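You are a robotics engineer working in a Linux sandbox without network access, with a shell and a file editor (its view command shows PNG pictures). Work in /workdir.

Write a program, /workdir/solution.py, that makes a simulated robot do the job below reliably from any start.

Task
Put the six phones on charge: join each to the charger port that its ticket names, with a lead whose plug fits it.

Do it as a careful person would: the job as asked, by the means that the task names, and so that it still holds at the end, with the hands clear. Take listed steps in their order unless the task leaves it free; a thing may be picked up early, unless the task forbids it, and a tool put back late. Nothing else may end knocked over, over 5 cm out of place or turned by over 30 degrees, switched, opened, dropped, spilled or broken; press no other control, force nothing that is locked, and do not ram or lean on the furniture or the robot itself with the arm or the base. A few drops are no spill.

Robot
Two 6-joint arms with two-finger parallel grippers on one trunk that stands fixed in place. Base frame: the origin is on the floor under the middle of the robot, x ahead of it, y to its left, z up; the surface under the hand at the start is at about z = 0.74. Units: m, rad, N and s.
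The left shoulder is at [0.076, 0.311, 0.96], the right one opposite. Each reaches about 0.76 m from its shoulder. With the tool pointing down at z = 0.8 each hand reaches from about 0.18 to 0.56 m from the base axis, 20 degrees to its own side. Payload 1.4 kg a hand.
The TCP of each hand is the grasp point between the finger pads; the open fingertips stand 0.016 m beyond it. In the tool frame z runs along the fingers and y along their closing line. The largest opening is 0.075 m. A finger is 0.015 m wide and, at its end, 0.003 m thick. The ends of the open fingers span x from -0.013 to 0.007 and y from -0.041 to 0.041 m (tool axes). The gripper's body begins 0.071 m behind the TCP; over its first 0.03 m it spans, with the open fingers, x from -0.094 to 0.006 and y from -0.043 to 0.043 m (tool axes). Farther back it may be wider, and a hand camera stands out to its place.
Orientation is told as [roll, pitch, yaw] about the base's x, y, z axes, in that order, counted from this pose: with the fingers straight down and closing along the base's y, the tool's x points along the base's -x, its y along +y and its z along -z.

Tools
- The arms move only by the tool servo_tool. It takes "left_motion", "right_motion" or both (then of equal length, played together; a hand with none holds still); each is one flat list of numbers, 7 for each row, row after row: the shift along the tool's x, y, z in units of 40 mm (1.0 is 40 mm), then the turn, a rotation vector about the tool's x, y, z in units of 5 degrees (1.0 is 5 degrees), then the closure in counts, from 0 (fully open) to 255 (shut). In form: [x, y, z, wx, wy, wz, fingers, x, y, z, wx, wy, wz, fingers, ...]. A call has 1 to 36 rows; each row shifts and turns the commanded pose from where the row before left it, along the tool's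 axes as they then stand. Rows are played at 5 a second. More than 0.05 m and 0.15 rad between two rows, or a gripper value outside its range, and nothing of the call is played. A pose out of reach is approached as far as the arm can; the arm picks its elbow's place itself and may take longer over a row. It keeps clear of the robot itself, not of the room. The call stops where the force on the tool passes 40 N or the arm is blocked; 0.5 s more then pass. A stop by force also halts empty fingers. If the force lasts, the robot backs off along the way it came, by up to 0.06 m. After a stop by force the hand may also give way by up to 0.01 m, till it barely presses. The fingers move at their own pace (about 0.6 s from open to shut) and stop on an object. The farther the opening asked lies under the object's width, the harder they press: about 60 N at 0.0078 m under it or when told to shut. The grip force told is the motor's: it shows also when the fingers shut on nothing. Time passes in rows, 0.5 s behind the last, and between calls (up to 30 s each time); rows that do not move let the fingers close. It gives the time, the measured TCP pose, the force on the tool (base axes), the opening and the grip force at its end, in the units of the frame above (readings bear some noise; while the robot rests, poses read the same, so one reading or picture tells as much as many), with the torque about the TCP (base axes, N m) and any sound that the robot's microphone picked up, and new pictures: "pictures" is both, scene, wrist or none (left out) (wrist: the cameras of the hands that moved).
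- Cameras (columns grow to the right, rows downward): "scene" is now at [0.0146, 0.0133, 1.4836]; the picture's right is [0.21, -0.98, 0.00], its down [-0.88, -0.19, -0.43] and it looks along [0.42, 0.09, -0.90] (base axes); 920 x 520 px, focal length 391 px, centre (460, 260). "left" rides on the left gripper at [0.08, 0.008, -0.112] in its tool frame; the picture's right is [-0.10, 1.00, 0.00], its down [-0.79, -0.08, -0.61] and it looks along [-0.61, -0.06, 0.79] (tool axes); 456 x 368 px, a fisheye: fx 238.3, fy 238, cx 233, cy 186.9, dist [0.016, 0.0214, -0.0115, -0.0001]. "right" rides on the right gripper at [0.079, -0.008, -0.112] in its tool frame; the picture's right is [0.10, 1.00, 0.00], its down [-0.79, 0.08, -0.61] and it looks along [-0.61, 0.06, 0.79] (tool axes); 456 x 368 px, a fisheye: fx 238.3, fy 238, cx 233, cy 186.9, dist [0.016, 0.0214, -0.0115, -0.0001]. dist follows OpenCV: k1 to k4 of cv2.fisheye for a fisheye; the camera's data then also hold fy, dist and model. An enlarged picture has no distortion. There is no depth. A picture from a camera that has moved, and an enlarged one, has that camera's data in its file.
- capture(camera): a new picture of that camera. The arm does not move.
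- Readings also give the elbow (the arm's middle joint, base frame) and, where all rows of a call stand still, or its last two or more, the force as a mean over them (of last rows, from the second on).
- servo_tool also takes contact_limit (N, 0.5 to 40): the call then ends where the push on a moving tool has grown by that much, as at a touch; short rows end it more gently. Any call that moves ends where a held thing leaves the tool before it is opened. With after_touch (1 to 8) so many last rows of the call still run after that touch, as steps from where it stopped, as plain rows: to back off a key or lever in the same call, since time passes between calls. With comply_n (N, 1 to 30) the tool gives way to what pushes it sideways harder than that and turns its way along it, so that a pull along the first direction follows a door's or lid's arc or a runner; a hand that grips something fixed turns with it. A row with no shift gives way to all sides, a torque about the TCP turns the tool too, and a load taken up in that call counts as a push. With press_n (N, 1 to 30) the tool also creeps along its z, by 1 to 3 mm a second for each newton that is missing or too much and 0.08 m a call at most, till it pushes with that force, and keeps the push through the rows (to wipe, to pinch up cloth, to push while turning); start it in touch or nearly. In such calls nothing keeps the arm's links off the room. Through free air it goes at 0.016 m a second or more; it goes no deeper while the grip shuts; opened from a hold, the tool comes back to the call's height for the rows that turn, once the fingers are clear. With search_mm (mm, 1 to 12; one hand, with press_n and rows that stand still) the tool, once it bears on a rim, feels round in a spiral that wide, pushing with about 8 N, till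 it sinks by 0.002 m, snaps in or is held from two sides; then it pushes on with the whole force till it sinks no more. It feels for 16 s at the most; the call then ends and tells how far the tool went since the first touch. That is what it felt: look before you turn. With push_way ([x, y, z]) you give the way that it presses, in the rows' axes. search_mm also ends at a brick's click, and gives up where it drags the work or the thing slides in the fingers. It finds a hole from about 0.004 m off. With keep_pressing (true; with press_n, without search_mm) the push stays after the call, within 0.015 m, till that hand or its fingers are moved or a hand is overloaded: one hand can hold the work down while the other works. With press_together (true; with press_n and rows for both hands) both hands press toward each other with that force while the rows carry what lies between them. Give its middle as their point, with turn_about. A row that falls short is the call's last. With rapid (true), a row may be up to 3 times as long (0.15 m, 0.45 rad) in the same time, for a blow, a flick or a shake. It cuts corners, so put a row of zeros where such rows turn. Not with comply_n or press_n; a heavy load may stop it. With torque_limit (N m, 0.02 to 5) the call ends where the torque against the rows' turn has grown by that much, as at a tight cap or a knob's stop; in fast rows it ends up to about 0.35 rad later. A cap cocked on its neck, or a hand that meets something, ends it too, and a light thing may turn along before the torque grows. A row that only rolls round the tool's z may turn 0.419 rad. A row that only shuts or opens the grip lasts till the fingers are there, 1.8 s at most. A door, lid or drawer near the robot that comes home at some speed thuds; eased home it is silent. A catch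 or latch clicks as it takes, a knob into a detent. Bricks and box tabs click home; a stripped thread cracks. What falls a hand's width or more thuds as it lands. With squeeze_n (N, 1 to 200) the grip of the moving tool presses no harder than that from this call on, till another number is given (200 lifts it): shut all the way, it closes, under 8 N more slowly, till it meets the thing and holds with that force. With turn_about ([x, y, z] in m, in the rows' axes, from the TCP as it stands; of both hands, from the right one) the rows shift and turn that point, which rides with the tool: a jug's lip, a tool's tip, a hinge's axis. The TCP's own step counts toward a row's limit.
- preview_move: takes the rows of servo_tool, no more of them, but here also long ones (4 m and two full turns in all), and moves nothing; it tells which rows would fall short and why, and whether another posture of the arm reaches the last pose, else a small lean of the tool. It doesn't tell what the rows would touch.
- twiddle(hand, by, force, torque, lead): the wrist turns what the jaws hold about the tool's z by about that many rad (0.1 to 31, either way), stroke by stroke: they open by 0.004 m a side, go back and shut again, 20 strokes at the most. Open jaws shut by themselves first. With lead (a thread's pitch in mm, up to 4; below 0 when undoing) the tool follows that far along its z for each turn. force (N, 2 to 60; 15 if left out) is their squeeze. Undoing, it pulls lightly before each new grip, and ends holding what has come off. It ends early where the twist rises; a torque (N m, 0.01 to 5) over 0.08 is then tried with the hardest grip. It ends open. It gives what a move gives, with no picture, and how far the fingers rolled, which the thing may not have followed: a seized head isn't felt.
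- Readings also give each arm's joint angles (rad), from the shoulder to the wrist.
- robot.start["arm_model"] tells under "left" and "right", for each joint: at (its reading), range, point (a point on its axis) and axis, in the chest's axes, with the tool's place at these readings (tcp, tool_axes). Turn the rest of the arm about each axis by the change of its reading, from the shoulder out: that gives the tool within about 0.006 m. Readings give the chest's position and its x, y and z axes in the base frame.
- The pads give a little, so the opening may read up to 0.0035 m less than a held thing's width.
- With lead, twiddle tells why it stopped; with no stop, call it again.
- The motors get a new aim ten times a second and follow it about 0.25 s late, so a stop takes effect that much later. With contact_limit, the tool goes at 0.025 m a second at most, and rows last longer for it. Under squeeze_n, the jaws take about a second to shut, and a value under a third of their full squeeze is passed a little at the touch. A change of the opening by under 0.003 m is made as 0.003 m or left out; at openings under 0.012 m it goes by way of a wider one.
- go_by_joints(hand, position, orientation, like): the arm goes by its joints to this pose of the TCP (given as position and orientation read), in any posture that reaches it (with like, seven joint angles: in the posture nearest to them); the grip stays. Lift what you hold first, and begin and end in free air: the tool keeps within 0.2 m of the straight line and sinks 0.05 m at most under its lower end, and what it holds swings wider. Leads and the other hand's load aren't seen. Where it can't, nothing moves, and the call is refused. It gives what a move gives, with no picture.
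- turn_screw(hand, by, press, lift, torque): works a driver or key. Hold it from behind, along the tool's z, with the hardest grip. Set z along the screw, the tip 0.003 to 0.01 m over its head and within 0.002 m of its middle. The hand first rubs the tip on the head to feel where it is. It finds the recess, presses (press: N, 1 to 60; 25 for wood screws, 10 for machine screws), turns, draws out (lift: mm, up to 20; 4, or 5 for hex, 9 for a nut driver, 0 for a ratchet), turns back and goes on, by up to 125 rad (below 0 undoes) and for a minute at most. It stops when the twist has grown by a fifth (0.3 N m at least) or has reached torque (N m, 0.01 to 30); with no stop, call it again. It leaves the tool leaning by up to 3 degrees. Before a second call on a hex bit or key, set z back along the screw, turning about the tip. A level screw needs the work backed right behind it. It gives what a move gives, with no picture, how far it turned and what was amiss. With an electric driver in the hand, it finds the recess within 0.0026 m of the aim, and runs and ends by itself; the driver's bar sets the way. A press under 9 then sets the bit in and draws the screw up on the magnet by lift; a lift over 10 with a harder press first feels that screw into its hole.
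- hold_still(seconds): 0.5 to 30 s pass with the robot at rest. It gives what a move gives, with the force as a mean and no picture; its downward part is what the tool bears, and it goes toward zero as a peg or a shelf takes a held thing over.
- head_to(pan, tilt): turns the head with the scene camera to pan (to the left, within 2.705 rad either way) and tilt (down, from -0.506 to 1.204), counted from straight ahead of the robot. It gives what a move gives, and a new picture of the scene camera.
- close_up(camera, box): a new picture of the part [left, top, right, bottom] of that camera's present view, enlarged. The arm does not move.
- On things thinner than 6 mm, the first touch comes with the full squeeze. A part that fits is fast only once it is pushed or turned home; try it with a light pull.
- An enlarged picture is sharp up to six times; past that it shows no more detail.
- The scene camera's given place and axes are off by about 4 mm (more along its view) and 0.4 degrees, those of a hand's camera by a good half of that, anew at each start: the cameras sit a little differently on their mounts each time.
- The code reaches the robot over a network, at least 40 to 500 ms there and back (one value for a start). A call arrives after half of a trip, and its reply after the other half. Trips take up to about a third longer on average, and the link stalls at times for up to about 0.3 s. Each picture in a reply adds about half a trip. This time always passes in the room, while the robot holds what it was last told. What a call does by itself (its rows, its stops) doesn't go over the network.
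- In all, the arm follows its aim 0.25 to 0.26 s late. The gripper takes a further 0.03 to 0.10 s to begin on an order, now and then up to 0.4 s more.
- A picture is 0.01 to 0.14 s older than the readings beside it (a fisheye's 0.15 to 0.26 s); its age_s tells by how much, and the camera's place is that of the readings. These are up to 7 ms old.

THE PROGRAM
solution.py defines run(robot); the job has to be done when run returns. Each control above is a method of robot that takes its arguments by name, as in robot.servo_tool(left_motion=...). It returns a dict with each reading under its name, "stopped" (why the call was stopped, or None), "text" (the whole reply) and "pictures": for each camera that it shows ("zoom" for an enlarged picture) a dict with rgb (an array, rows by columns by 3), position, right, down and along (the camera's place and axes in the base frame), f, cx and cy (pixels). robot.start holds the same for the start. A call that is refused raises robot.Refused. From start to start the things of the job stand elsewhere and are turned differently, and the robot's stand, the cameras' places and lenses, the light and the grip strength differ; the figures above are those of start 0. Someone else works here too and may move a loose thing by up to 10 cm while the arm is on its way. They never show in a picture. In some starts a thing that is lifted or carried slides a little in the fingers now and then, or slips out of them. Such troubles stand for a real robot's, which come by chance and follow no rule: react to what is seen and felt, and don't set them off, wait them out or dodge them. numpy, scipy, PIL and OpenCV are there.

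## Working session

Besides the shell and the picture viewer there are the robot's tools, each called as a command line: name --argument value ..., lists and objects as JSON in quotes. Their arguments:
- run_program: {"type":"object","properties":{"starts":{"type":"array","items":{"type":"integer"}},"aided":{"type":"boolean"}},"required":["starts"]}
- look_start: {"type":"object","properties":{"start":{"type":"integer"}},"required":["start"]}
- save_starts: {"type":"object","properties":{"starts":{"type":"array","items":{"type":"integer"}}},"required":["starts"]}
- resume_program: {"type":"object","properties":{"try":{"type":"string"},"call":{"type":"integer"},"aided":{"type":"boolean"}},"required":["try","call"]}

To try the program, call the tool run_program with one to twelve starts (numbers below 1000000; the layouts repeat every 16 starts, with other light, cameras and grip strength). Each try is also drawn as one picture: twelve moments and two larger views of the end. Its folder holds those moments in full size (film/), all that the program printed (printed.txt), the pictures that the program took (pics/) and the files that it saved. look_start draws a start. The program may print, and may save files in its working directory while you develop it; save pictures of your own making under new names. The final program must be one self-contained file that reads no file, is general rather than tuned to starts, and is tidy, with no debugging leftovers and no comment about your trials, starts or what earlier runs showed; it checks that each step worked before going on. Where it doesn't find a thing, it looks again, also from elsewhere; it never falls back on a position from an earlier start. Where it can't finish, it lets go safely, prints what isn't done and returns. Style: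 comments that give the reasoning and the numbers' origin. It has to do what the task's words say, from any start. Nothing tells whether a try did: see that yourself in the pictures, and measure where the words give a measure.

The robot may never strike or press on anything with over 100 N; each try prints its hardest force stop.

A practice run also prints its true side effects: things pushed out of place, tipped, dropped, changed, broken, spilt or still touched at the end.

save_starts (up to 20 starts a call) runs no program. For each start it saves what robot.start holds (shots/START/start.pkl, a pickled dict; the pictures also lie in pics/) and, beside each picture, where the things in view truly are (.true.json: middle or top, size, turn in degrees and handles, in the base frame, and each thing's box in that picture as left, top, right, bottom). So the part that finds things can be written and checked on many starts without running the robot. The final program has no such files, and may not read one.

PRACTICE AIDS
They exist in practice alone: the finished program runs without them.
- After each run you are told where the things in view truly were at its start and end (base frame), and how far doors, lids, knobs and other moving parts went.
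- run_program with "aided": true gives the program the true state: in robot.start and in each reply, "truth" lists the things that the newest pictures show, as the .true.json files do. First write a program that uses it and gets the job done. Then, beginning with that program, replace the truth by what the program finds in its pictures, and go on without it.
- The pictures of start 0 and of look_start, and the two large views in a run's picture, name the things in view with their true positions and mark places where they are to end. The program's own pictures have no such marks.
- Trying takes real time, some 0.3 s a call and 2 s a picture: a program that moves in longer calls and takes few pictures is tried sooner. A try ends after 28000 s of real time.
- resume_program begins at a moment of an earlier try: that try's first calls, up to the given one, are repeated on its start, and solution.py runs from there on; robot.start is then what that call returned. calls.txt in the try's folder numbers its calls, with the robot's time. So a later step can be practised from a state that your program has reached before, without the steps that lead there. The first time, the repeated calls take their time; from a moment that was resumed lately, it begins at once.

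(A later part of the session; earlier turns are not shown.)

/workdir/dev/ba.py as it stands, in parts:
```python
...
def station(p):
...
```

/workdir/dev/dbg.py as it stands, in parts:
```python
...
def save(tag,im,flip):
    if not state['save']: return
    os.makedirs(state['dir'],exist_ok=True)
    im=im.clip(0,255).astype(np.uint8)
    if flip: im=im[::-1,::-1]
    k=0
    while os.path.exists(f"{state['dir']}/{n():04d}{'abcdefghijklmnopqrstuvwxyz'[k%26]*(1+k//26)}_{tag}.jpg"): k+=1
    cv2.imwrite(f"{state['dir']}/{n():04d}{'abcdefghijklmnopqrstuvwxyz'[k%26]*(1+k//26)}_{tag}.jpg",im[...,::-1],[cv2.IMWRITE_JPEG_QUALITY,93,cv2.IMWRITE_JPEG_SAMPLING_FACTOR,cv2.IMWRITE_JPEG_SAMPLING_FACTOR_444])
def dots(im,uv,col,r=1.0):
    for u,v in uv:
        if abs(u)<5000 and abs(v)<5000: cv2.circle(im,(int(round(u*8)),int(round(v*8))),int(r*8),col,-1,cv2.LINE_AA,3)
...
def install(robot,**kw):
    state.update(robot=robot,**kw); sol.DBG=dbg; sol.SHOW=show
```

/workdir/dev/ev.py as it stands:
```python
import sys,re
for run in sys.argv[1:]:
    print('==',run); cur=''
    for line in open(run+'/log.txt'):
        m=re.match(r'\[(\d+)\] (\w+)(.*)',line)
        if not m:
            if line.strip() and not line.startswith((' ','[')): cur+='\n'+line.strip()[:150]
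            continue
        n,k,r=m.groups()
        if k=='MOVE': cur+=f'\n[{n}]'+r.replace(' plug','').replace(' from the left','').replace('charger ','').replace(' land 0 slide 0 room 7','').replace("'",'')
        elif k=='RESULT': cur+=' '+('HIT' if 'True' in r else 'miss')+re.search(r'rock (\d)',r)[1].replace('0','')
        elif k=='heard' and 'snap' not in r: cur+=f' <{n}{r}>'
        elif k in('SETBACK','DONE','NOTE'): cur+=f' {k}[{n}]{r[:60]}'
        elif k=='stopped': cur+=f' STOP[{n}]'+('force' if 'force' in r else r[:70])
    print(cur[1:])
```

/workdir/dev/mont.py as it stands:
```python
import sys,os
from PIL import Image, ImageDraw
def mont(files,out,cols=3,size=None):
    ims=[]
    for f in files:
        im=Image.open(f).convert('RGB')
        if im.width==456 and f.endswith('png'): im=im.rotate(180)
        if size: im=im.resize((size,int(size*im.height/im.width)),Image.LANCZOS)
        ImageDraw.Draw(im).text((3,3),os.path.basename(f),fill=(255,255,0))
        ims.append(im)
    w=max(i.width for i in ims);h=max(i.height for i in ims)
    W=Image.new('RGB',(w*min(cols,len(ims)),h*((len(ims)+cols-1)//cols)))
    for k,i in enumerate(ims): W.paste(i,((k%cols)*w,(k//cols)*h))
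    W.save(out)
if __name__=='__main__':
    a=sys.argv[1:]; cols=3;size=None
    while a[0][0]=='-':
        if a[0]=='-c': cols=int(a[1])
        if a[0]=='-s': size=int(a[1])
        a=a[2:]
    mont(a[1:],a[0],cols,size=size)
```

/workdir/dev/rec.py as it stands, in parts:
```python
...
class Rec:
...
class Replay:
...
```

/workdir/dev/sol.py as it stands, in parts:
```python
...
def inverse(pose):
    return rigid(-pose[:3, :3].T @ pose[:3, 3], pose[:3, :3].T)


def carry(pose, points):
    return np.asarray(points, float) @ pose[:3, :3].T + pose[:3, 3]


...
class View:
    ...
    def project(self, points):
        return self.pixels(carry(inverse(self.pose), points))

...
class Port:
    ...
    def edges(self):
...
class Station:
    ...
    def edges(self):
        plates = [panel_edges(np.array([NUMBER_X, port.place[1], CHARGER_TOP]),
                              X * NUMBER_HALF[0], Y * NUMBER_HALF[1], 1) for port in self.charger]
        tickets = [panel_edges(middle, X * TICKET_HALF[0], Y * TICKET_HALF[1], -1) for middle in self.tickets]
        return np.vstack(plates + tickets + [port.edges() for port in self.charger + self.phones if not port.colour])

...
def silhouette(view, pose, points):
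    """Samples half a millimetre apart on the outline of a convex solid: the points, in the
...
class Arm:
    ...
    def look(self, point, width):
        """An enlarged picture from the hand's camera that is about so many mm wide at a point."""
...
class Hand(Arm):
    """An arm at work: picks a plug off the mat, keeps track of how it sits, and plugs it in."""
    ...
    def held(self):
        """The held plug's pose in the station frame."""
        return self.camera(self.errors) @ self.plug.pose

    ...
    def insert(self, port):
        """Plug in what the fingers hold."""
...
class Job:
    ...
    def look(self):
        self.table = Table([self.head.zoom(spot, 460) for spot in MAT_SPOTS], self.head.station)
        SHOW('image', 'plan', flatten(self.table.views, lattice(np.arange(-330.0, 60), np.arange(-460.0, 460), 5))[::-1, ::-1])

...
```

```bash
cd /workdir && cat src/g_hand.py
```

```text
# ---------------------------------------------------------------- handling a plug

CLEAR = 110.0    # height of the TCP on its way across the table
CARRY = 70.0     # and with a plug, so as to lift little of the lead
SPARE = 14.0     # the fingers come down open by this much more than what they are to take
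CORD = 4.0       # a cord's thickness
PLOUGH = 5.0     # at this height the fingertips pass over a cord on the mat, where lower down they would drag it
RUB = 3.5        # N, the push under which the tip is rubbed over a port
HOME = 21.0      # N, the push that seats every kind of plug; from about 26 N the arm counts as blocked
# The pads fix a plug sideways. The mat gives its height and pitch at the grasp, but it may slide later.
AT_GRASP = spread((4, 0.3, 1.2), (3, 3, 1.5))
AFTER_CARRYING = spread((3, 0.3, 2.5), (3, 5, 1.5))


def swung(pose, point, turn):
    """A pose turned about a point."""
    return rigid(point) @ turn @ rigid(-point) @ pose


def raised(pose, height):
    return rigid(Z * (height - pose[2, 3])) @ pose


class Hand(Arm):
    """An arm at work: picks a plug off the mat, keeps track of how it sits, and plugs it in."""

    def __init__(self, robot, side):
        super().__init__(robot, side)
        self.station = None
        self.mat = None      # the mat's colour in this hand's camera
        self.plug = None     # what the fingers hold, its pose in the camera's frame
        self.grasped = None  # that pose as it was at the grasp

    def calibrate(self, head):
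        """Look at the station from all round, so that the filter learns the arm's errors."""
        self.station, self.foot = head.station, head.correction
        mirror = np.array([1, self.sign, 1])
        self.move(hand_pose(mirror * (-150, 200, 130), 0, TILT), hold=0)
        for place in ((-100, 20, 75), (-125, 50, 90), (-90, 0, 100), (-140, 20, 70)):
            self.move(hand_pose(mirror * place, 0, TILT))
            if self.locate(self.look((10, 0, 40), 260), self.station):
                break
        else:
            raise Setback(f"the {self.side} hand's camera does not find the charger")
        for place in ((-50, 0, 56), (-44, 17, 54), (-52, 34, 60)):
            self.move(hand_pose(mirror * place, 0, TILT))
            self.locate(self.look((0, 0, 35), 240), self.station)
            view = self.look(carry(self.pose, (0, 0, 10)), 110)
            self.locate(view, self.station)
            if self.find_fingertips(view):
                break
        for place, yaw, aim in (((-60, 250, 60), 0, 250), ((-140, 200, 60), -35, 60), ((-130, 60, 60), 35, 170)):
            self.move(hand_pose(mirror * place, self.sign * yaw * DEG, TILT))
            view = self.look(mirror * (10, aim, 35), 240)
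            self.locate(view, self.station)
        # The mat is what is grey under the hand; leads cover a good part of it.
        under = carry(self.pose @ rigid(turn=FINGERS_DOWN) @ turned(Y, TILT), lattice(np.arange(80), np.arange(-60, 60), 0))
        colours = flatten([view], under * (1, 1, 0)).reshape(-1, 3)
        colours = colours[colours.any(1)]
        tint = np.abs(colours @ OPPONENTS) / colours.mean(1)
        self.mat = np.median(colours[tint <= max(0.2, np.percentile(tint, 20))], axis=0)
        DBG('mat', self.mat)

    def can_grasp(self, tool):
        return all(self.reaches(raised(tool, height)) for height in (15, CARRY))

    def can_serve(self, port):
        return self.reaches(grasp_pose(rigid(port.place + (-18, 0, -4))))

    def hover(self, goal, opening, height):
        """Come from the side to a height above a pose, and take the bearings there."""
        self.park()
        self.closure = 255 * (1 - opening / FULL_OPENING)
        self.move(raised(goal, CLEAR), raised(goal, height))
        ahead = carry(goal, FINGERTIP) * (1, 1, 0) + (50, 0, 30)
        self.locate(self.look(ahead, 260), self.station)

    def find(self, plug, error):
        """Correct a plug's pose, which may be off by some mm, with the hand's camera."""
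        view = self.look(plug.middle, 70)
        pose, _, share = fit_plug(view, self.mat, plug.colour, plug.kind, plug.pose, spread((error, error, 1.2), (3, 3, 5)),
                                  (2 * error, 1.3 * error, 0.7 * error, 1, 0.6), self.fingers())
        DBG('see', plug, 'share %.2f' % share, as_six(inverse(plug.pose) @ pose) / np.r_[1, 1, 1, [DEG] * 3])
        if share < 0.35:
            raise Setback(f"the {plug} is not where it was seen")
        plug.pose = pose

    def land(self, goal):
        """Set the fingertips down on the mat, which is the surest way to get their height right."""
        self.move(rigid(-2 * Z) @ goal, speed=8, hold=0)
        self.press(rigid(-2 * Z) @ goal, FINGERTIP, [-2 * Z], hold=2)
        DBG('down', as_six(inverse(goal) @ self.pose) / np.r_[1, 1, 1, [DEG] * 3], 'z', carry(self.pose, FINGERTIP)[2])

    def pick(self, plug, landing, slide):
        """Take a plug off the mat. To get past other cords the fingers may land so far ahead of their
        place and plough to it, and then slide the plug back by so much before they lift it."""
        self.hover(plug.grasp(landing), plug.shape.width + SPARE, 52)
        self.find(plug, 3)
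        self.move(raised(plug.grasp(landing), 30))
        self.find(plug, 1.5)
        self.move(raised(plug.grasp(landing), 30))
        if landing:
            self.move(rigid(PLOUGH * Z) @ plug.grasp(landing), rigid(PLOUGH * Z) @ plug.grasp(), speed=8)
            self.find(plug, 3)
        self.land(plug.grasp())
        self.close_on(plug)
        self.measure(AT_GRASP)
        self.grasped = self.plug.pose
        self.lift(slide)

    def reseat(self, plug, port):
        """Take a plug that may have come loose in its port, and push it home again. It is not
        pulled out first, as that would drag the phone along. Returns whether it snapped in."""
        plug.pose = rigid(port.place + X * min(plug.pose[0, 3], 0))
        goal = rigid(Z * (PORT_HEIGHT - plug.shape.height / 2)) @ plug.grasp()
        self.hover(goal, plug.shape.width + 9, CARRY)  # the neighbours leave no more room
        self.move(rigid(12 * Z) @ goal)
        self.locate(self.look(port.place, 230), self.station)
        self.move(rigid(12 * Z) @ goal, goal, speed=5)
        self.close_on(plug)
        snapped = self.drive_home(port, (0, 3))
        self.let_go()
        return snapped

    def close_on(self, plug):
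        shape = plug.shape
        self.grip(0)
        DBG('grip', self.opening)
        # A plug that has rolled on its side is taken all the same: laid down elsewhere, it rolls back.
        if not shape.height - 3 < self.opening < shape.width + 0.5:
            raise Setback(f"the fingers closed on something else than the {plug}")
        # The pads turn the plug into line with them and to their middle, and the fingertips are level with its underside.
        hand = self.pose
        pitch = -np.arcsin(plug.pose[2, 0])
        spot = carry(hand, carry(inverse(hand), plug.middle) * (1, 0, 1))
        spot[2] = carry(hand, FINGERTIP)[2] + shape.height / 2 + abs(pitch) * shape.length / 2
        lying = rigid(spot) @ turned(Z, np.arctan2(-hand[0, 1], hand[1, 1])) @ turned(Y, pitch) @ rigid(-shape.middle)
        self.plug = Plug(plug.colour, plug.kind, inverse(self.camera(self.errors)) @ lying)
        self.grasped = self.plug.pose

    def lift(self, slide):
        pose = self.pose
        if slide:
            pose = rigid(PLOUGH * Z - slide * np.cross(pose[:3, 1], Z)) @ pose
            self.move(pose, speed=12, hold=0)
        self.move(raised(pose, CARRY), speed=20, hold=0)

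    def tow(self, footing, shift):
        """Take a cord at a place and draw it along the mat, so that its plug trails after it."""
        goal = grasp_pose(footing)
        self.hover(goal, CORD + SPARE, 52)
        self.move(raised(goal, 30))
        self.land(goal)
        self.grip(CORD - 2)  # a light hold, about 15 N
        DBG('NOTE tow grip', self.opening)
        pose = rigid(PLOUGH * Z) @ self.pose
        self.move(pose, rigid(shift) @ pose, speed=10)
        self.grip(CORD + SPARE)

    def held(self):
        """The held plug's pose in the station frame."""
        return self.camera(self.errors) @ self.plug.pose

    def holding_at(self, pose):
        """The tool pose that puts the held plug at a pose."""
        return pose @ inverse(self.held()) @ self.pose

    def measure(self, doubt):
        """Find how the plug sits in the fingers. If it isn't as it was grasped, a knock has tipped it or the
        cord's twist has rolled it. A pin plug is round to the touch and may sit at any roll, which doesn't matter."""
        plug, shape = self.plug, self.plug.shape
        view = self.look(carry(self.held(), shape.middle), 45)
        guess = view.pose @ self.grasped

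        def fit(roll, pitch):
            start = guess @ swung(turned(X, roll * DEG), -GRIP_AT * shape.length * X, turned(Y, pitch * DEG))
            pose, _, share = fit_plug(view, self.mat, plug.colour, plug.kind, start, doubt + spread(0, (8 * bool(roll), 0, 0)),
                                      (4, 2.5, 1.5, 0.8, 0.5, 0.5), self.fingers(0.1), shaded=True)
            return share - 0.1 * bool(pitch or roll and plug.kind != "pin"), pose

        rolls = (0, -22, 22, 45) if plug.kind == "pin" else (0, -12, 12, -24, 24)
        fits = [fit(roll, 0) for roll in rolls[:4 if plug.kind == "pin" else 1]]
        if max(share for share, _ in fits) < 0.75:
            fits += [fit(roll, pitch) for roll, pitch in product(rolls, (0, -10, 10, 20))]
        plug.quality, pose = max(fits, key=lambda pair: pair[0])
        DBG('in hand share %.2f' % plug.quality, as_six(inverse(guess) @ pose) / np.r_[1, 1, 1, [DEG] * 3], 'first %.2f' % fits[0][0])
        SHOW('held', view, pose, plug)
        if plug.kind == "pin":
            pose = pose @ turned(X, -as_six(inverse(guess) @ pose)[3])
        plug.pose = inverse(view.pose) @ pose

    def tip(self, port):
        """Where the held plug's tip is, counted from a port's mouth."""
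        return carry(self.held(), self.plug.shape.tip * X) - port.place

    def sight(self, port, width):
        shape = self.plug.shape
        view = self.look(port.place if width > 100 else carry(self.held(), (-5, 0, 3)), width)
        body = corners((-shape.length - 15, 1), (-shape.width / 2 - 1, shape.width / 2 + 1), (-shape.height / 2 - 0.3, shape.height / 2 + 0.3))
        return self.locate(view, self.station, [carry(self.held(), solid) for solid in (body, shape.metal)], least=7)

    def at_port(self, port, x, y=0.0, z=0.0):
        """The tool pose that holds the plug straight with its tip so far from a port's mouth."""
        return self.holding_at(rigid(port.place + (x - self.plug.shape.tip, y, z)))

    def lean(self, goal, forces, towards=None):
        point = carry(inverse(self.pose) @ self.held(), self.plug.shape.tip * X)
        return self.press(goal, point, forces, towards)

    def scrub(self, port, half_width, top):
        """Rub the tip up the face in a zigzag under a light push, till it is read at a height. It is
        tapered, so that it drops into the mouth where it passes within a millimetre, and then stays there."""
        forward, sideways, upwards, high = RUB, {1: 0.8, -1: -0.8}, 0.0, 0
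        for count, z in enumerate(np.arange(-2.6, top + 3, 0.6)):
            side = (-1) ** count
            y, force = side * half_width, np.array([forward, sideways[side], upwards])
            if not self.lean(self.at_port(port, 0.5, y, z), [force] * 2, self.at_port(port, 0.5, y, z + 1.5)):
                return
            tip = self.tip(port)
            DBG('scrub %.1f %.1f' % (y, z), tip, force)
            # The forces make up for the tip's friction and for what the joints' lag is off by.
            sideways[side] = np.clip(sideways[side] + 0.15 * (y - tip[1]), -2.5, 2.5)
            upwards = np.clip(upwards + 0.15 * (z - tip[2]), -2.5, 2.5)
            forward = min(forward + 0.8 * (tip[0] < -1), 2 * RUB)
            high += tip[2] > top and z > top - 1
            if tip[0] > 4.5 or high == 2:
                return

    def push(self, port, depth, force, rock=0):
        """Push along a port, or pull, and ease off again, all in one call: a pause under load counts as blocked.
        Meanwhile the plug may be rocked about the mouth by some degrees, which frees a tip that is wedged."""
        phases = np.pad(np.arange(16 if rock else 1) * np.pi / 4, (7, 3))
        shares = np.r_[np.linspace(1 / 6, 1, 7), np.ones(len(phases) - 10), 0.7, 0.35, 0.05]
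        goals = [swung(self.at_port(port, depth), port.place, motion(rock * DEG * np.array([0, 0, 0, 0, -np.sin(phase), np.sin(phase / 2) / 2])))
                 for phase in phases]
        self.lean(goals, np.outer(force * shares, X))
        DBG('pushed', force, rock, self.tip(port))

    def drive_home(self, port, rocks):
        """Push till the port's catch snaps, which is the proof that the plug is fast, or it shows that the tip is not in the mouth."""
        self.heard["snap"] = 0
        for count, rock in enumerate(rocks):
            self.push(port, self.plug.shape.tip - 2, HOME + count, rock)
            if self.heard["snap"] or self.tip(port)[0] < 3.5:
                break
        DBG('RESULT', self.plug, 'rock', rock, self.tip(port), bool(self.heard["snap"]))
        return bool(self.heard["snap"])

    def back_out(self, port):
        """Draw the tip straight out: rising with it still in would lift a phone out of its cradle."""
        for pull in (3, 6, 10, 15):
            if self.tip(port)[0] > 3.5:
                self.push(port, -2, -pull, 3)
        self.move(self.at_port(port, -15, 0, -1), speed=8)

    def present(self, port):
        """Hold the plug against the mat, short of its port, and check that it sits well enough to go in."""
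        shape = self.plug.shape
        y = self.sign * max(self.sign * port.place[1], -30)  # the far ports are at the end of the arm's reach
        self.move(hand_pose((-105, y, CARRY), 0, 15 * DEG))
        self.jump(self.command)
        if self.opening < shape.width - 2.6:  # the pads give by about a millimetre
            raise Setback(f"the {self.plug} is on its side or has slipped")
        self.measure(AFTER_CARRYING)
        home = self.at_port(port, shape.tip)
        face = lattice(0, np.arange(-20, 21) + port.place[1], CHARGER_TOP if port in self.station.charger else PHONE_TOP)
        DBG('room', clearance(home, self.opening, face), 'tilt', np.arcsin(home[0, 2]) / DEG, 'roll', np.arcsin(home[2, 1]) / DEG)
        if (self.plug.quality < 0.3 or not 15 * DEG < np.arcsin(home[0, 2]) < 48 * DEG or not self.reaches(home, 0.3)
                or clearance(home, self.opening, face) < 0):
            raise Setback(f"the {self.plug} sits badly in the fingers")

    def insert(self, port):
        """Plug in what the fingers hold."""
        for attempt, top in enumerate(np.array([0, 1.3, -0.5, 2.5]) + {"wide": 0.5, "small": 0.7, "pin": 1.5}[port.kind]):
            self.present(port)
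            self.move(self.at_port(port, -35, 0, 15), self.at_port(port, -12, 0, 0))
            self.sight(port, 230)
            self.move(self.at_port(port, -4, 1.5 * self.sign, -2.5), speed=6)
            seen = self.sight(port, 70)
            DBG('before', self.tip(port))
            self.move(self.at_port(port, -1, 0, -3), hold=0)
            self.scrub(port, 2.5 + 0.4 * attempt, top)
            if self.drive_home(port, (0, 3, 5, 7)):
                port.colour = self.plug.colour
                self.let_go()
                return
            self.back_out(port)
            if not seen and port in self.station.phones:  # a phone that rides on its cradle's posts is shoved back in
                DBG('NOTE shove')
                self.move(self.at_port(port, -20, 8, 7), speed=8)
                self.lean(self.at_port(port, 0, 8, 7), np.outer((1, 2, 3, 4, 5, 5, 3, 0), X))
                self.move(self.at_port(port, -20, 8, 7), speed=8)
        raise Setback(f"the {self.plug} does not go into {port.name}")

    def put_down(self, spots, headings=(0, -40, 40)):
        """Lay the held plug on the mat, with the first of some headings and at the first of some spots that are within reach."""
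        shape = self.plug.shape
        if self.held()[2, 3] > 15:
            goals = (self.holding_at(rigid(spot + Z * (shape.height / 2 + 1)) @ turned(Z, angle * DEG) @ rigid(-shape.middle))
                     for angle, spot in product(headings, spots))
            goal = next((goal for goal in goals if self.reaches(goal) and self.reaches(raised(goal, CARRY))), None)
            if goal is not None:
                back = rigid(-25 * X * (self.held()[0, 3] > -25)) @ self.pose  # it may stick in a port
                self.move(back, raised(back, CARRY), raised(goal, CARRY), goal, speed=20)
        self.let_go()

    def let_go(self):
        """Open no wider than needed, as the cradles' posts stand close by, and rise off the plug."""
        self.plug = None
        self.press(self.pose, FINGERTIP, [0 * X])
        self.grip(self.opening + 6)
        self.move(rigid((-5, 0, 30)) @ self.pose, speed=10, hold=0)

    def withdraw(self):
        """Get clear with empty fingers, from wherever the hand is."""
        self.plug = None
        if self.closure == 255:
            self.grip(self.opening + 6)
        self.play([rigid(Z * max(0, CLEAR - self.pose[2, 3]) - 10 * X) @ self.command], hold=0)
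        self.grip(40)  # wide enough to drop a cord that clings
        self.park()
```

```bash
cd /workdir && cat dev/seg.py dev/ev2.py | head -60; python3 dev/ev2.py runs/029_start11 | cut -c1-220
```

```text
import sys,re
run,a,b=sys.argv[1],int(sys.argv[2]),int(sys.argv[3]); pat=sys.argv[4] if len(sys.argv)>4 else r'see|grip|in hand|room|before|pushed|RESULT|SETB|stopped|askew'
for l in open(f'/workdir/runs/{run.replace("s","_start")}/log.txt'):
    m=re.match(r'\[(\d+)\] (.*)',l)
    if m and a<=int(m[1])<=b and re.match(pat,m[2]): print(re.sub(r'(\.\d\d)\d+',r'\1',re.sub(r' +',' ',l.strip()))[:150])
import sys,subprocess,re
out=subprocess.run(['python3','/workdir/dev/ev.py']+sys.argv[1:],capture_output=True,text=True).stdout
for l in out.split('\n'):
    l=re.sub(r' +',' ',l)
    if re.search(r'==|miss|NOTE|SETB|STOP|HIT\d|HOLD|REV|pop|thud|DONE|reseat|Trace|Error',l): print(l[:210])
== runs/029_start11
[45] white small [-81. -62.] 9 phone 4 [l, r] q1.49 miss miss miss miss SETBACK[137] the white small plug does not go into phone 4 from the left
[186] white small [-129. -213.] -46 phone 4 [r] q1.34 land 15 slide 0 room 7 miss miss HIT
[617] pink small [-13. 119.] -24 phone 3 [l] q1.48 land 0 slide 0 room -10 HOLD5 NOTE[617] tow left [-35. 128.] [-47. 21.] NOTE[624] tow grip 2.7
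[633] pink small [-32. 160.] 13 phone 3 [l] q1.50 HIT DONE[671] 12
```

```bash
cd /workdir && python3 dev/seg.py 029s11 45 240 'see|grip|in hand|room|before|pushed|RESULT|SETB|stopped|scrub|locate|loc' | cut -c1-140
```

```text
[48] locate right at [-87. -61. 54.] n 195 share 0.97 d [0.58 0.02 0.39] [ 0.1 -0.03 0.06] sig [1.19 1.25 1.23]
[49] see white small plug share 1.00 [-1.29 -0.41 -0.05 0.02 1.58 0.25]
[51] see white small plug share 1.00 [-0.93 -0.27 -0.59 0.12 0.19 0.05]
[55] grip 11.2
[56] in hand share 0.96 [ 2.04 -0.09 0.26 0.11 -1.69 0.6 ] first 0.96
[60] in hand share 0.93 [ 1.24 0.04 -0.45 0.16 -0.43 0.39] first 0.93
[60] room 16.67 tilt 30.07 roll -0.28
[62] locate right at [ -48. -163. 41.] n 175 share 1.00 d [-1.3 1.23 0.04] [0.1 0.1 0.14] sig [1.27 1.24 1.28]
[64] locate right at [ -35. -167. 39.] n 28 share 1.00 d [-0.27 0.52 -0.29] [0.03 0.04 0.07] sig [1.1 1.07 1.23]
[64] before [-6.7 -1.12 -4.17]
[66] scrub 2.5 -2.6 [ 1.44 4.35 -0.36] [3.5 0.8 0. ]
[67] scrub -2.5 -2.0 [2.66 0.87 0.45] [ 3.5 -0.8 -0.34]
[68] scrub 2.5 -1.4 [ 1.58 4.24 -0.19] [ 3.5 0.52 -0.7 ]
[69] scrub -2.5 -0.8 [ 2.76 -0.69 0.36] [ 3.5 -1.31 -0.89]
[70] scrub 2.5 -0.2 [2.05 2.92 0.24] [ 3.5 0.26 -1.06]
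[71] scrub -2.5 0.4 [ 2.82 -4.04 0.5 ] [ 3.5 -1.58 -1.12]
[72] scrub 2.5 1.0 [ 1.81 -1.24 0.82] [ 3.5 0.2 -1.14]
[73] scrub -2.5 1.6 [ 2.76 -5.51 0.99] [ 3.5 -1.35 -1.11]
[74] pushed 21.0 0 [ 0.93 -1.06 -1.23]
[74] RESULT white small plug rock 0 [ 0.93 -1.06 -1.23] False
[78] in hand share 0.96 [ 1.26 0.04 -0.42 0.26 -0.6 0.36] first 0.96
[78] room 16.70 tilt 29.88 roll -0.40
[80] locate right at [ -49. -163. 40.] n 173 share 1.00 d [-1.36 0.97 -0.48] [0.06 0.15 0.11] sig [1.2 1.19 1.18]
[82] locate right at [ -34. -167. 40.] n 28 share 1.00 d [-0.1 0.36 -0.12] [0.01 0.01 0.04] sig [1.07 1.02 1.18]
[82] before [-6.28 -1.35 -3.86]
[84] scrub 2.9 -2.6 [ 1.64 3.24 -0.9 ] [3.5 0.8 0. ]
[85] scrub -2.9 -2.0 [ 2.67 -1.24 0.04] [ 3.5 -0.8 -0.26]
[86] scrub 2.9 -1.4 [ 1.38 3.02 -0.6 ] [ 3.5 0.75 -0.56]
[87] scrub -2.9 -0.8 [ 2.53 -1.26 0.03] [ 3.5 -1.05 -0.68]
[88] scrub 2.9 -0.2 [ 1.53 3.06 -0.05] [ 3.5 0.73 -0.81]
[89] scrub -2.9 0.4 [ 2.46 -1.75 -0.06] [ 3.5 -1.29 -0.83]
[90] scrub 2.9 1.0 [1.76 2.55 0.39] [ 3.5 0.71 -0.76]
[91] scrub -2.9 1.6 [ 2.77 -2.71 -0.05] [ 3.5 -1.47 -0.67]
[92] scrub 2.9 2.2 [1.67 2.22 0.86] [ 3.5 0.76 -0.42]
[93] scrub -2.9 2.8 [ 2.42 -5.44 2.04] [ 3.5 -1.49 -0.22]
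[94] scrub 2.9 3.4 [1.19 2.42 3.63] [ 3.5 0.86 -0.11]
[95] pushed 21.0 0 [ 1.82 -1.41 2.22]
[95] RESULT white small plug rock 0 [ 1.82 -1.41 2.22] False
[99] in hand share 0.91 [ 1.19 0.04 -0.21 0.21 -1.18 0.33] first 0.91
[99] room 16.68 tilt 29.29 roll -0.38
[101] locate right at [ -49. -166. 40.] n 173 share 1.00 d [-0.53 0.53 0.09] [0.02 0.06 0.06] sig [1.17 1.16 1.14]
[103] locate right at [ -35. -167. 40.] n 28 share 1.00 d [-0.28 0.51 -0.29] [0.01 0.03 0.06] sig [1.09 0.97 1.15]
[103] before [-7.22 -1.3 -3.87]
[105] scrub 3.3 -2.6 [ 1.28 4.17 -0.89] [3.5 0.8 0. ]
[106] scrub -3.3 -2.0 [ 2.39 -0.25 -0.55] [ 3.5 -0.8 -0.26]
[107] scrub 3.3 -1.4 [ 1.51 3.55 -0.76] [ 3.5 0.67 -0.47]
[108] scrub -3.3 -0.8 [ 2.46 -1.16 -0.33] [ 3.5 -1.26 -0.57]
[109] scrub 3.3 -0.2 [1.65 3.13 0.28] [ 3.5 0.63 -0.64]
[110] scrub -3.3 0.4 [ 2. -6.62 -0.51] [ 3.5 -1.58 -0.71]
[111] scrub 3.3 1.0 [1.29 1.4 0.54] [ 3.5 0.66 -0.58]
[112] pushed 21.0 0 [ 1.56 -1.66 -0.37]
[112] RESULT white small plug rock 0 [ 1.56 -1.66 -0.37] False
[116] in hand share 0.92 [ 1.25 0.03 0.26 0.15 -2.8 0.2 ] first 0.92
[116] room 16.34 tilt 27.66 roll -0.34
[118] locate right at [ -48. -165. 41.] n 174 share 1.00 d [-0.41 0.4 0.08] [0.03 0.04 0.04] sig [1.15 1.14 1.13]
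[120] locate right at [ -34. -167. 40.] n 28 share 1.00 d [-0.2 0.25 -0.26] [0.01 0.04 0.03] sig [1.08 1. 1.14]
[120] before [-6.45 -1.74 -3.47]
[122] scrub 3.7 -2.6 [ 1.61 4.49 -0.49] [3.5 0.8 0. ]
[123] scrub -3.7 -2.0 [ 2.23 -0.13 0.2 ] [ 3.5 -0.8 -0.32]
[124] scrub 3.7 -1.4 [ 1.21 3.87 -0.47] [ 3.5 0.68 -0.65]
[125] scrub -3.7 -0.8 [ 2.77 -1.15 -0.05] [ 3.5 -1.34 -0.79]
[126] scrub 3.7 -0.2 [ 1.57 2.72 -0.55] [ 3.5 0.66 -0.9 ]
[127] scrub -3.7 0.4 [ 2.82 -2.22 0.24] [ 3.5 -1.72 -0.85]
[128] scrub 3.7 1.0 [ 1.58 2.85 -0.04] [ 3.5 0.8 -0.82]
[129] scrub -3.7 1.6 [ 2.71 -2.59 0.28] [ 3.5 -1.94 -0.67]
[130] scrub 3.7 2.2 [1.78 2.95 0.89] [ 3.5 0.93 -0.47]
[131] scrub -3.7 2.8 [ 2.59 -2.78 0.94] [ 3.5 -2.11 -0.27]
[132] scrub 3.7 3.4 [1.39 2.44 2.09] [3.5 1.04 0.01]
[133] scrub -3.7 4.0 [ 2.58 -2.82 1.88] [ 3.5 -2.25 0.2 ]
[134] scrub 3.7 4.6 [1.47 4.53 4.73] [3.5 1.23 0.52]
[135] scrub -3.7 5.2 [ 2.44 -9.7 7.07] [ 3.5 -2.38 0.5 ]
[136] pushed 21.0 0 [ 0.8 -1.93 0.05]
[136] RESULT white small plug rock 0 [ 0.8 -1.93 0.05] False
[137] SETBACK the white small plug does not go into phone 4 from the left
[151] locate left at [-91. -29. 54.] n 207 share 1.00 d [0.47 0.3 0.1 ] [-0.05 0.1 -0.03] sig [1.38 1.47 1.52]
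[152] see white wide plug share 1.00 [-0.15 -0.51 -0.82 -0. 0.18 0.16]
[154] see white wide plug share 1.00 [-0.09 -0.19 -0.39 0.09 -0.15 -0.03]
[158] grip 14.6
[159] in hand share 0.96 [ 1.02 0.04 0.12 0.33 -0.71 -0.03] first 0.96
[163] in hand share 0.80 [ 0.18 0.04 1.18 0.39 -2.69 0.36] first 0.80
[163] room 8.17 tilt 27.36 roll -0.51
[165] locate left at [-51. 85. 40.] n 176 share 1.00 d [-0.89 -1.38 -0.07] [ 0.01 0.01 -0.23] sig [1.23 1.2 1.25]
[167] locate left at [-37. 86. 39.] n 30 share 1.00 d [-0.4 -0.81 -0.2 ] [-0.03 0.03 -0.09] sig [1.09 1.02 1.22]
[167] before [-6.26 0.72 -3.14]
[169] scrub 2.5 -2.6 [ 2.82 2.29 -0.33] [3.5 0.8 0. ]
[170] scrub -2.5 -2.0 [ 1.43 -1.4 -0.72] [ 3.5 -0.8 -0.34]
[171] scrub 2.5 -1.4 [2.53 3.12 0.04] [ 3.5 0.83 -0.53]
[172] scrub -2.5 -0.8 [ 1.41 -0.99 -0.47] [ 3.5 -0.96 -0.75]
[173] scrub 2.5 -0.2 [2.97 3.28 0.45] [ 3.5 0.74 -0.8 ]
[174] scrub -2.5 0.4 [ 2.23 -2.23 0.62] [ 3.5 -1.19 -0.9 ]
[175] scrub 2.5 1.0 [3.58 1.05 2.06] [ 3.5 0.62 -0.93]
[176] pushed 21.0 0 [10.7 0.42 0.63]
[176] RESULT white wide plug rock 0 [10.7 0.42 0.63] True
[189] locate right at [-125. -219. 52.] n 101 share 0.97 d [ 0.1 -1.53 0.32] [ 0.11 -0.06 -0.37] sig [1.31 1.2 0.96]
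[190] see white small plug share 0.96 [-1.02 0.24 -0.53 -0.24 9.73 1.21]
[192] see white small plug share 1.00 [-0.98 0.17 -0.42 1.5 1.11 0.43]
[195] see white small plug share 1.00 [-1.04 0.18 0.52 0.89 -0.07 0.07]
[198] grip 11.2
[199] in hand share 0.82 [ 1.73 -0.09 0.31 0.45 -1.93 0.56] first 0.82
[203] in hand share 0.85 [ 1.29 -0.04 -0.29 0.52 -0.26 0.61] first 0.85
[203] room 17.39 tilt 40.36 roll -1.22
[205] locate right at [ -45. -162. 38.] n 183 share 0.98 d [-0.44 0.64 0.18] [-0.08 -0.04 0.11] sig [1.22 1.17 1.27]
[207] locate right at [ -35. -166. 36.] n 25 share 0.86 d [-0.13 0.64 -0.05] [ 0.02 -0. 0.08] sig [1. 0.97 1.16]
[207] before [-5.43 -0.49 -3.29]
[209] scrub 2.5 -2.6 [ 1.29 4.15 -0.05] [3.5 0.8 0. ]
[210] scrub -2.5 -2.0 [2.4 0.27 0.48] [ 3.5 -0.8 -0.38]
[211] scrub 2.5 -1.4 [1.44 3.85 0.37] [ 3.5 0.55 -0.75]
[212] scrub -2.5 -0.8 [ 1.89 -1.71 0.6 ] [ 3.5 -1.22 -1.02]
[213] scrub 2.5 -0.2 [0.88 1.7 0.21] [ 3.5 0.35 -1.23]
[214] scrub -2.5 0.4 [ 1.81 -2.58 0.66] [ 3.5 -1.33 -1.29]
[215] scrub 2.5 1.0 [1.09 1.57 0.96] [ 3.5 0.47 -1.33]
[216] scrub -2.5 1.6 [ 1.71 -5.27 0.51] [ 3.5 -1.32 -1.33]
[217] scrub 2.5 2.2 [ 0.99 -0.1 1.17] [ 3.5 0.61 -1.16]
[218] pushed 21.0 0 [ 1.45 -3.16 -0.71]
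[218] RESULT white small plug rock 0 [ 1.45 -3.16 -0.71] False
[222] in hand share 0.83 [-0.05 0.01 0.01 0.1 -0.07 0.01] first 0.83
[222] room 16.55 tilt 40.58 roll -0.79
[224] locate right at [ -44. -164. 36.] n 183 share 0.96 d [-0.3 0.71 -0.02] [-0.07 -0.02 0.11] sig [1.17 1.15 1.22]
[226] locate right at [ -34. -168. 36.] n 25 share 0.86 d [-0.03 0.68 0.11] [ 0.03 -0.03 0.08] sig [1. 0.97 1.13]
[226] before [-5.98 -2.16 -3.27]
[228] scrub 2.9 -2.6 [ 0.41 3.6 -0.03] [3.5 0.8 0. ]
[229] scrub -2.9 -2.0 [1.6 0.13 0.8 ] [ 3.5 -0.8 -0.39]
[230] scrub 2.9 -1.4 [0.21 3.47 0.06] [ 3.5 0.69 -0.81]
[231] scrub -2.9 -0.8 [ 0.95 -0.99 0.8 ] [ 3.5 -1.26 -1.03]
[232] scrub 2.9 -0.2 [ 0.05 2.71 -0.24] [ 3.5 0.61 -1.26]
[233] scrub -2.9 0.4 [ 0.97 -1.36 0.67] [ 3.5 -1.54 -1.26]
[234] scrub 2.9 1.0 [-0.05 3.13 0.65] [ 3.5 0.64 -1.3 ]
[235] scrub -2.9 1.6 [ 1.27 -2.06 0.77] [ 3.5 -1.77 -1.25]
[236] scrub 2.9 2.2 [0.25 2.44 1.37] [ 3.5 0.6 -1.12]
[237] scrub -2.9 2.8 [ 0.66 -5.52 0.63] [ 3.5 -1.9 -1. ]
[238] scrub 2.9 3.4 [0.06 1.13 1.97] [ 3.5 0.67 -0.67]
[239] scrub -2.9 4.0 [ 0.57 -5.12 2.22] [ 3.5 -1.51 -0.46]
[240] scrub 2.9 4.6 [-0.05 1.27 3.45] [ 3.5 0.94 -0.19]
```

```bash
cd /workdir && cat dev/rec.py dev/dbg.py dev/t22.py; ls dev | tr '\n' ' '; ls runs/029_start11/ov | sed -n 1,40p | tr '\n' ' '
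```

```text
"""Recorder / replayer of robot calls (development only)."""
import pickle, cv2, numpy as np
def pack(r):
    r=dict(r); ps={}
    for k,p in (r.get('pictures') or {}).items():
        p=dict(p); p['rgb']=cv2.imencode('.png',np.ascontiguousarray(p['rgb']),[cv2.IMWRITE_PNG_COMPRESSION,1])[1].tobytes(); ps[k]=p
    r['pictures']=ps; return r
def unpack(r):
    r=dict(r); ps={}
    for k,p in r['pictures'].items():
        p=dict(p); p['rgb']=cv2.imdecode(np.frombuffer(p['rgb'],np.uint8),1); ps[k]=p
    r['pictures']=ps; return r
class Rec:
    def __init__(s,robot):
        s.robot=robot; s.start=robot.start; s.Refused=robot.Refused; s.f=open('rec.pkl','wb'); s.n=0; s.last=robot.start
        pickle.dump(('start',{},pack(robot.start)),s.f)
    def __getattr__(s,name):
        def call(**kw):
            r=getattr(s.robot,name)(**kw); s.n+=1; s.last=r
            pickle.dump((name,kw,pack(r)),s.f); s.f.flush(); return r
        return call
def load(run):
    out=[]
    with open(run+'/rec.pkl','rb') as f:
        while True:
            try: out.append(pickle.load(f))
            except EOFError: return out
class Replay:
    class Refused(Exception): pass
    def __init__(s,run): s.log=load(run); s.start=unpack(s.log[0][2]); s.n=0; s.last=s.start
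    def __getattr__(s,name):
        def call(**kw):
            s.n+=1
            if s.n>=len(s.log): raise SystemExit('end of record')
            if s.log[s.n][0]!=name: raise SystemExit(f'diverged at {s.n}: {name} vs {s.log[s.n][0]}')
            s.last=unpack(s.log[s.n][2]); return s.last
        return call
"""Overlays and logs (development only)."""
import sol, cv2, numpy as np, os
from sol import *
np.set_printoptions(precision=2,suppress=True,linewidth=200)
state=dict(robot=None,dir='ov',save=True,verbose=True)
def n(): return getattr(state['robot'],'n',0)
def dbg(*a): print(f'[{n()}]',*a,file=state.get('log'),flush=True)
def save(tag,im,flip):
    if not state['save']: return
    os.makedirs(state['dir'],exist_ok=True)
    im=im.clip(0,255).astype(np.uint8)
    if flip: im=im[::-1,::-1]
    k=0
    while os.path.exists(f"{state['dir']}/{n():04d}{'abcdefghijklmnopqrstuvwxyz'[k%26]*(1+k//26)}_{tag}.jpg"): k+=1
    cv2.imwrite(f"{state['dir']}/{n():04d}{'abcdefghijklmnopqrstuvwxyz'[k%26]*(1+k//26)}_{tag}.jpg",im[...,::-1],[cv2.IMWRITE_JPEG_QUALITY,93,cv2.IMWRITE_JPEG_SAMPLING_FACTOR,cv2.IMWRITE_JPEG_SAMPLING_FACTOR_444])
def dots(im,uv,col,r=1.0):
    for u,v in uv:
        if abs(u)<5000 and abs(v)<5000: cv2.circle(im,(int(round(u*8)),int(round(v*8))),int(r*8),col,-1,cv2.LINE_AA,3)
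def show(tag,*a):
    if tag=='locate':
        arm,view,station,hidden,before,doubt,count,share=a
        tp=arm.pose[:3,3]; d=view.pose@inverse(before); S=np.c_[np.eye(3),np.cross(tp,np.eye(3))]
        if state['verbose']: dbg('locate',arm.side,'at',tp.round(0),'n',count,'share %.2f'%share,'d',carry(d,tp)-tp,as_six(d)[3:]/DEG,'sig',np.sqrt(np.diag(S@doubt@S.T)))
        im=view.rgb.clip(0,255).astype(np.uint8); m=view.cover(arm.fingers()+list(hidden))
        cv2.drawContours(im,cv2.findContours(m,cv2.RETR_LIST,cv2.CHAIN_APPROX_NONE)[0],-1,(0,200,255),1)
        dots(im,view.project(station.edges()[:,:3]),(255,0,255)); save('loc',im,True)
    elif tag=='plug':
        view,pose,pts,agree=a
        if view.size[0]>500 and not state.get('scene'): return
        im=view.rgb.clip(0,255).astype(np.uint8); uv=view.project(carry(pose,pts))
        if len(pts): dots(im,uv[agree],(0,255,0),.7); dots(im,uv[~agree],(255,0,0),.7)
        save('plug',im,view.size[0]<500)
    elif tag=='held':
        view,pose,plug=a; im=view.rgb.clip(0,255).astype(np.uint8)
        for solid in (plug.shape.body,plug.shape.metal): dots(im,view.project(carry(pose,silhouette(view,inverse(view.pose)@pose,solid)[0][::2])),(0,255,0),.7)
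        dots(im,view.project(carry(pose,plug.shape.creases[:16:2,:3])),(255,255,0),.7); save('held',im,True)
    elif tag=='image': save(a[0],a[1],False)
def install(robot,**kw):
    state.update(robot=robot,**kw); sol.DBG=dbg; sol.SHOW=show
import sys,glob; sys.path.insert(0,'dev')
import sol,rec,dbg; from sol import *
for run in sys.argv[1:]:
    R=rec.Replay(run); log=[]; sol.DBG=lambda *a: log.append(a)
    try: sol.run(R)
    except SystemExit as e: print(run,e,[a[1].round() for a in log if a[0]=='mat'])
__pycache__ att.py ba.pkl ba.py ba0.py ba2.py ba3.pkl ba3.py build.py cmd_left.pkl cmd_left_a.pkl cmd_left_b.pkl cmd_right.pkl cmd_right_a.pkl cmd_right_b.pkl dbg.py ed.py ev.py ev2.py exp.py geo.py h_025_start0.pkl h_025_start1.pkl h_025_start2.pkl h_025_start3.pkl hv.py kfit.py kfit2.py mont.py plans.py plot.py rec.py replay.py seg.py sol.py sol025.py src025 t1.py t10.py t11.py t12.py t13.py t14.py t15.py t16.py t17.py t18.py t19.py t2.py t20.py t21.py t22.py t3.py t4.py t5.py t6.py t7.py t8.py t9.py xs.pkl 0011a_plan.jpg 0014a_loc.jpg 0016a_loc.jpg 0017a_loc.jpg 0017a_tip.jpg 0017b_tip.jpg 0019a_loc.jpg 0021a_loc.jpg 0023a_loc.jpg 0029a_loc.jpg 0031a_loc.jpg 0032a_loc.jpg 0032a_tip.jpg 0032b_tip.jpg 0034a_loc.jpg 0036a_loc.jpg 0038a_loc.jpg 0045a_plan.jpg 0048a_loc.jpg 0049a_plug.jpg 0051a_plug.jpg 0056a_held.jpg 0060a_held.jpg 0062a_loc.jpg 0064a_loc.jpg 0078a_held.jpg 0080a_loc.jpg 0082a_loc.jpg 0099a_held.jpg 0101a_loc.jpg 0103a_loc.jpg 0116a_held.jpg 0118a_loc.jpg 0120a_loc.jpg 0148a_plan.jpg 0151a_loc.jpg 0152a_plug.jpg 0154a_plug.jpg 0159a_held.jpg 0163a_held.jpg 
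```

```bash
cd /workdir && cp solution.py dev/wrapper.py && cat > dev/hyb.py <<'E'
import rec
class Hybrid:
    """Replays a record up to call N, then goes live."""
    def __init__(s,run,N,robot):
        s.R=rec.Replay(run); s.N=N; s.live=rec.Rec(robot); s.start=s.R.start; s.Refused=robot.Refused; s.n=0; s.last=s.start
    def __getattr__(s,name):
        def call(**kw):
            s.n+=1
            s.last=getattr(s.R if s.n<=s.N else s.live,name)(**kw); return s.last
        return call
E
cat > solution.py <<'E'
import sys,time; sys.path.insert(0,'/workdir/dev')
import sol, dbg, hyb
from sol import *
def run(robot):
    R=hyb.Hybrid('/workdir/runs/029_start11',64,robot); dbg.install(R,log=open('log.txt','w'))
    lean=Hand.lean
    def spy(self,*a,**k):
        r=lean(self,*a,**k)
        view=self.look(carry(self.held(),(4,0,0)),40)
        im=view.rgb.clip(0,255).astype(np.uint8)
        dbg.dots(im,view.project(self.station.edges()[:,:3]),(255,0,255))
        dbg.dots(im,view.project(carry(self.held(),silhouette(view,inverse(view.pose)@self.held(),self.plug.shape.metal)[0][::2])),(0,255,0),.7)
        dbg.save('spy',im,True)
        return r
    Hand.lean=spy
    def stop(self,*a): raise SystemExit
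    Hand.back_out=stop; Hand.let_go=stop
    try: sol.run(R)
    except SystemExit: pass
E
sed -n 60,68p runs/029_start11/calls.txt | cut -c1-100; python3 dev/mont.py -c 3 v/a.png runs/029_start11/ov/0060a_held.jpg runs/029_start11/ov/0062a_loc.jpg runs/029_start11/ov/0064a_loc.jpg
```

```text
60 98.6 s close_up
61 101.6 s servo_tool
62 101.8 s close_up
63 104.5 s servo_tool
64 104.7 s close_up
65 106.3 s servo_tool
66 107.4 s servo_tool
67 108.5 s servo_tool
68 109.5 s servo_tool
```

View /workdir/v/a.png

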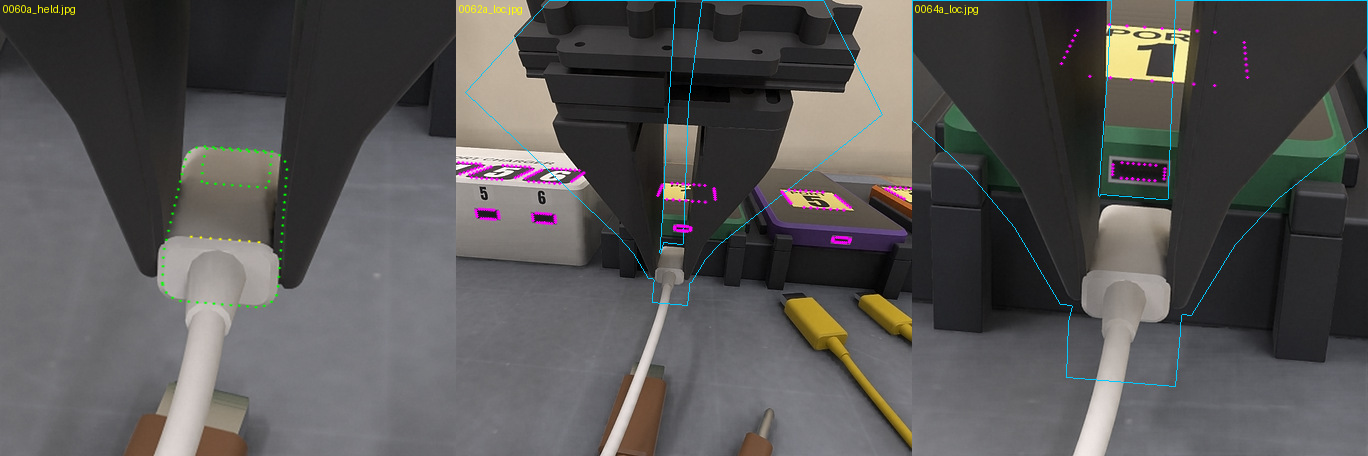

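resume_program --try "029_start11" --call 64

```text
start 11: the program ran to its end; ended at 137 s after 21 calls; force stops 0; side effects: ch lead white b is still touched; picture: runs/030_start11/film.png
truly, at the start (base frame, m): white lead middle [0.324, -0.053, 0.742]; white wide plug middle [0.461, -0.001, 0.744], turned -79.0 degrees; white small plug middle [0.463, -0.041, 0.744], turned -81.0 degrees; black lead middle [0.351, 0.432, 0.742]; black wide plug middle [0.476, 0.364, 0.744], turned -127.0 degrees; black pin plug middle [0.455, 0.327, 0.744], turned -127.0 degrees; yellow lead middle [0.374, -0.27, 0.742]; yellow wide plug middle [0.505, -0.212, 0.744], turned -74.0 degrees; yellow small plug middle [0.517, -0.252, 0.744], turned -74.0 degrees; teal lead middle [0.298, 0.17, 0.742]; teal wide plug middle [0.433, 0.217, 0.744], turned -79.0 degrees; teal small plug middle [0.442, 0.176, 0.744], turned -79.0 degrees; pink lead middle [0.384, 0.128, 0.742]; pink wide plug middle [0.517, 0.176, 0.744], turned -116.0 degrees; pink small plug middle [0.499, 0.138, 0.744], turned -116.0 degrees; brown lead middle [0.308, -0.093, 0.744]
truly, at the end (base frame, m): white lead middle [0.363, -0.089, 0.748]; white wide plug middle [0.462, -0.001, 0.744], turned -81.0 degrees; white small plug middle [0.531, -0.146, 0.773], turned -91.0 degrees; black lead middle [0.351, 0.432, 0.742]; black wide plug middle [0.476, 0.364, 0.744], turned -127.0 degrees; black pin plug middle [0.455, 0.327, 0.744], turned -127.0 degrees; yellow lead middle [0.374, -0.27, 0.742]; yellow wide plug middle [0.505, -0.212, 0.744], turned -74.0 degrees; yellow small plug middle [0.517, -0.252, 0.744], turned -74.0 degrees; teal lead middle [0.298, 0.17, 0.742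]; teal wide plug middle [0.433, 0.217, 0.744], turned -79.0 degrees; teal small plug middle [0.442, 0.176, 0.744], turned -79.0 degrees; pink lead middle [0.384, 0.128, 0.742]; pink wide plug middle [0.517, 0.176, 0.744], turned -116.0 degrees; pink small plug middle [0.499, 0.138, 0.744], turned -116.0 degrees; brown lead middle [0.305, -0.109, 0.744]
```

```bash
cd /workdir && cut -c1-120 runs/030_start11/log.txt | tail -16; python3 dev/mont.py -c 4 v/a.png runs/030_start11/ov/*spy.jpg
```

```text
[60] room 16.678268507664406 tilt 30.075798128423532 roll -0.28834776140375845
[62] locate right at [ -48. -163.   41.] n 175 share 1.00 d [-1.3   1.23  0.04] [0.1  0.1  0.14] sig [1.27 1.24 1.28]
[64] locate right at [ -35. -167.   39.] n 28 share 1.00 d [-0.27  0.52 -0.29] [0.03 0.04 0.07] sig [1.1  1.07 1.23]
[64] before [-6.7  -1.12 -4.17]
[67] scrub 2.5 -2.6 [ 2.11  3.62 -0.29] [3.5 0.8 0. ]
[69] scrub -2.5 -2.0 [ 3.15 -0.35  0.39] [ 3.5  -0.8  -0.35]
[71] scrub 2.5 -1.4 [ 2.14  3.31 -0.11] [ 3.5   0.63 -0.7 ]
[73] scrub -2.5 -0.8 [ 3.27 -1.1   0.45] [ 3.5  -1.12 -0.9 ]
[75] scrub 2.5 -0.2 [2.31 2.84 0.61] [ 3.5   0.51 -1.09]
[77] scrub -2.5 0.4 [ 2.88 -1.7   0.62] [ 3.5  -1.33 -1.21]
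[79] scrub 2.5 1.0 [2.39 2.38 0.91] [ 3.5   0.46 -1.24]
[81] scrub -2.5 1.6 [ 3.1  -2.56  0.67] [ 3.5  -1.45 -1.23]
[83] scrub 2.5 2.2 [2.44 1.87 1.14] [ 3.5   0.48 -1.09]
[84] heard snap
[85] pushed 21.0 0 [ 8.45 -0.5   1.93]
[85] RESULT white small plug rock 0 [ 8.45 -0.5   1.93] True
```

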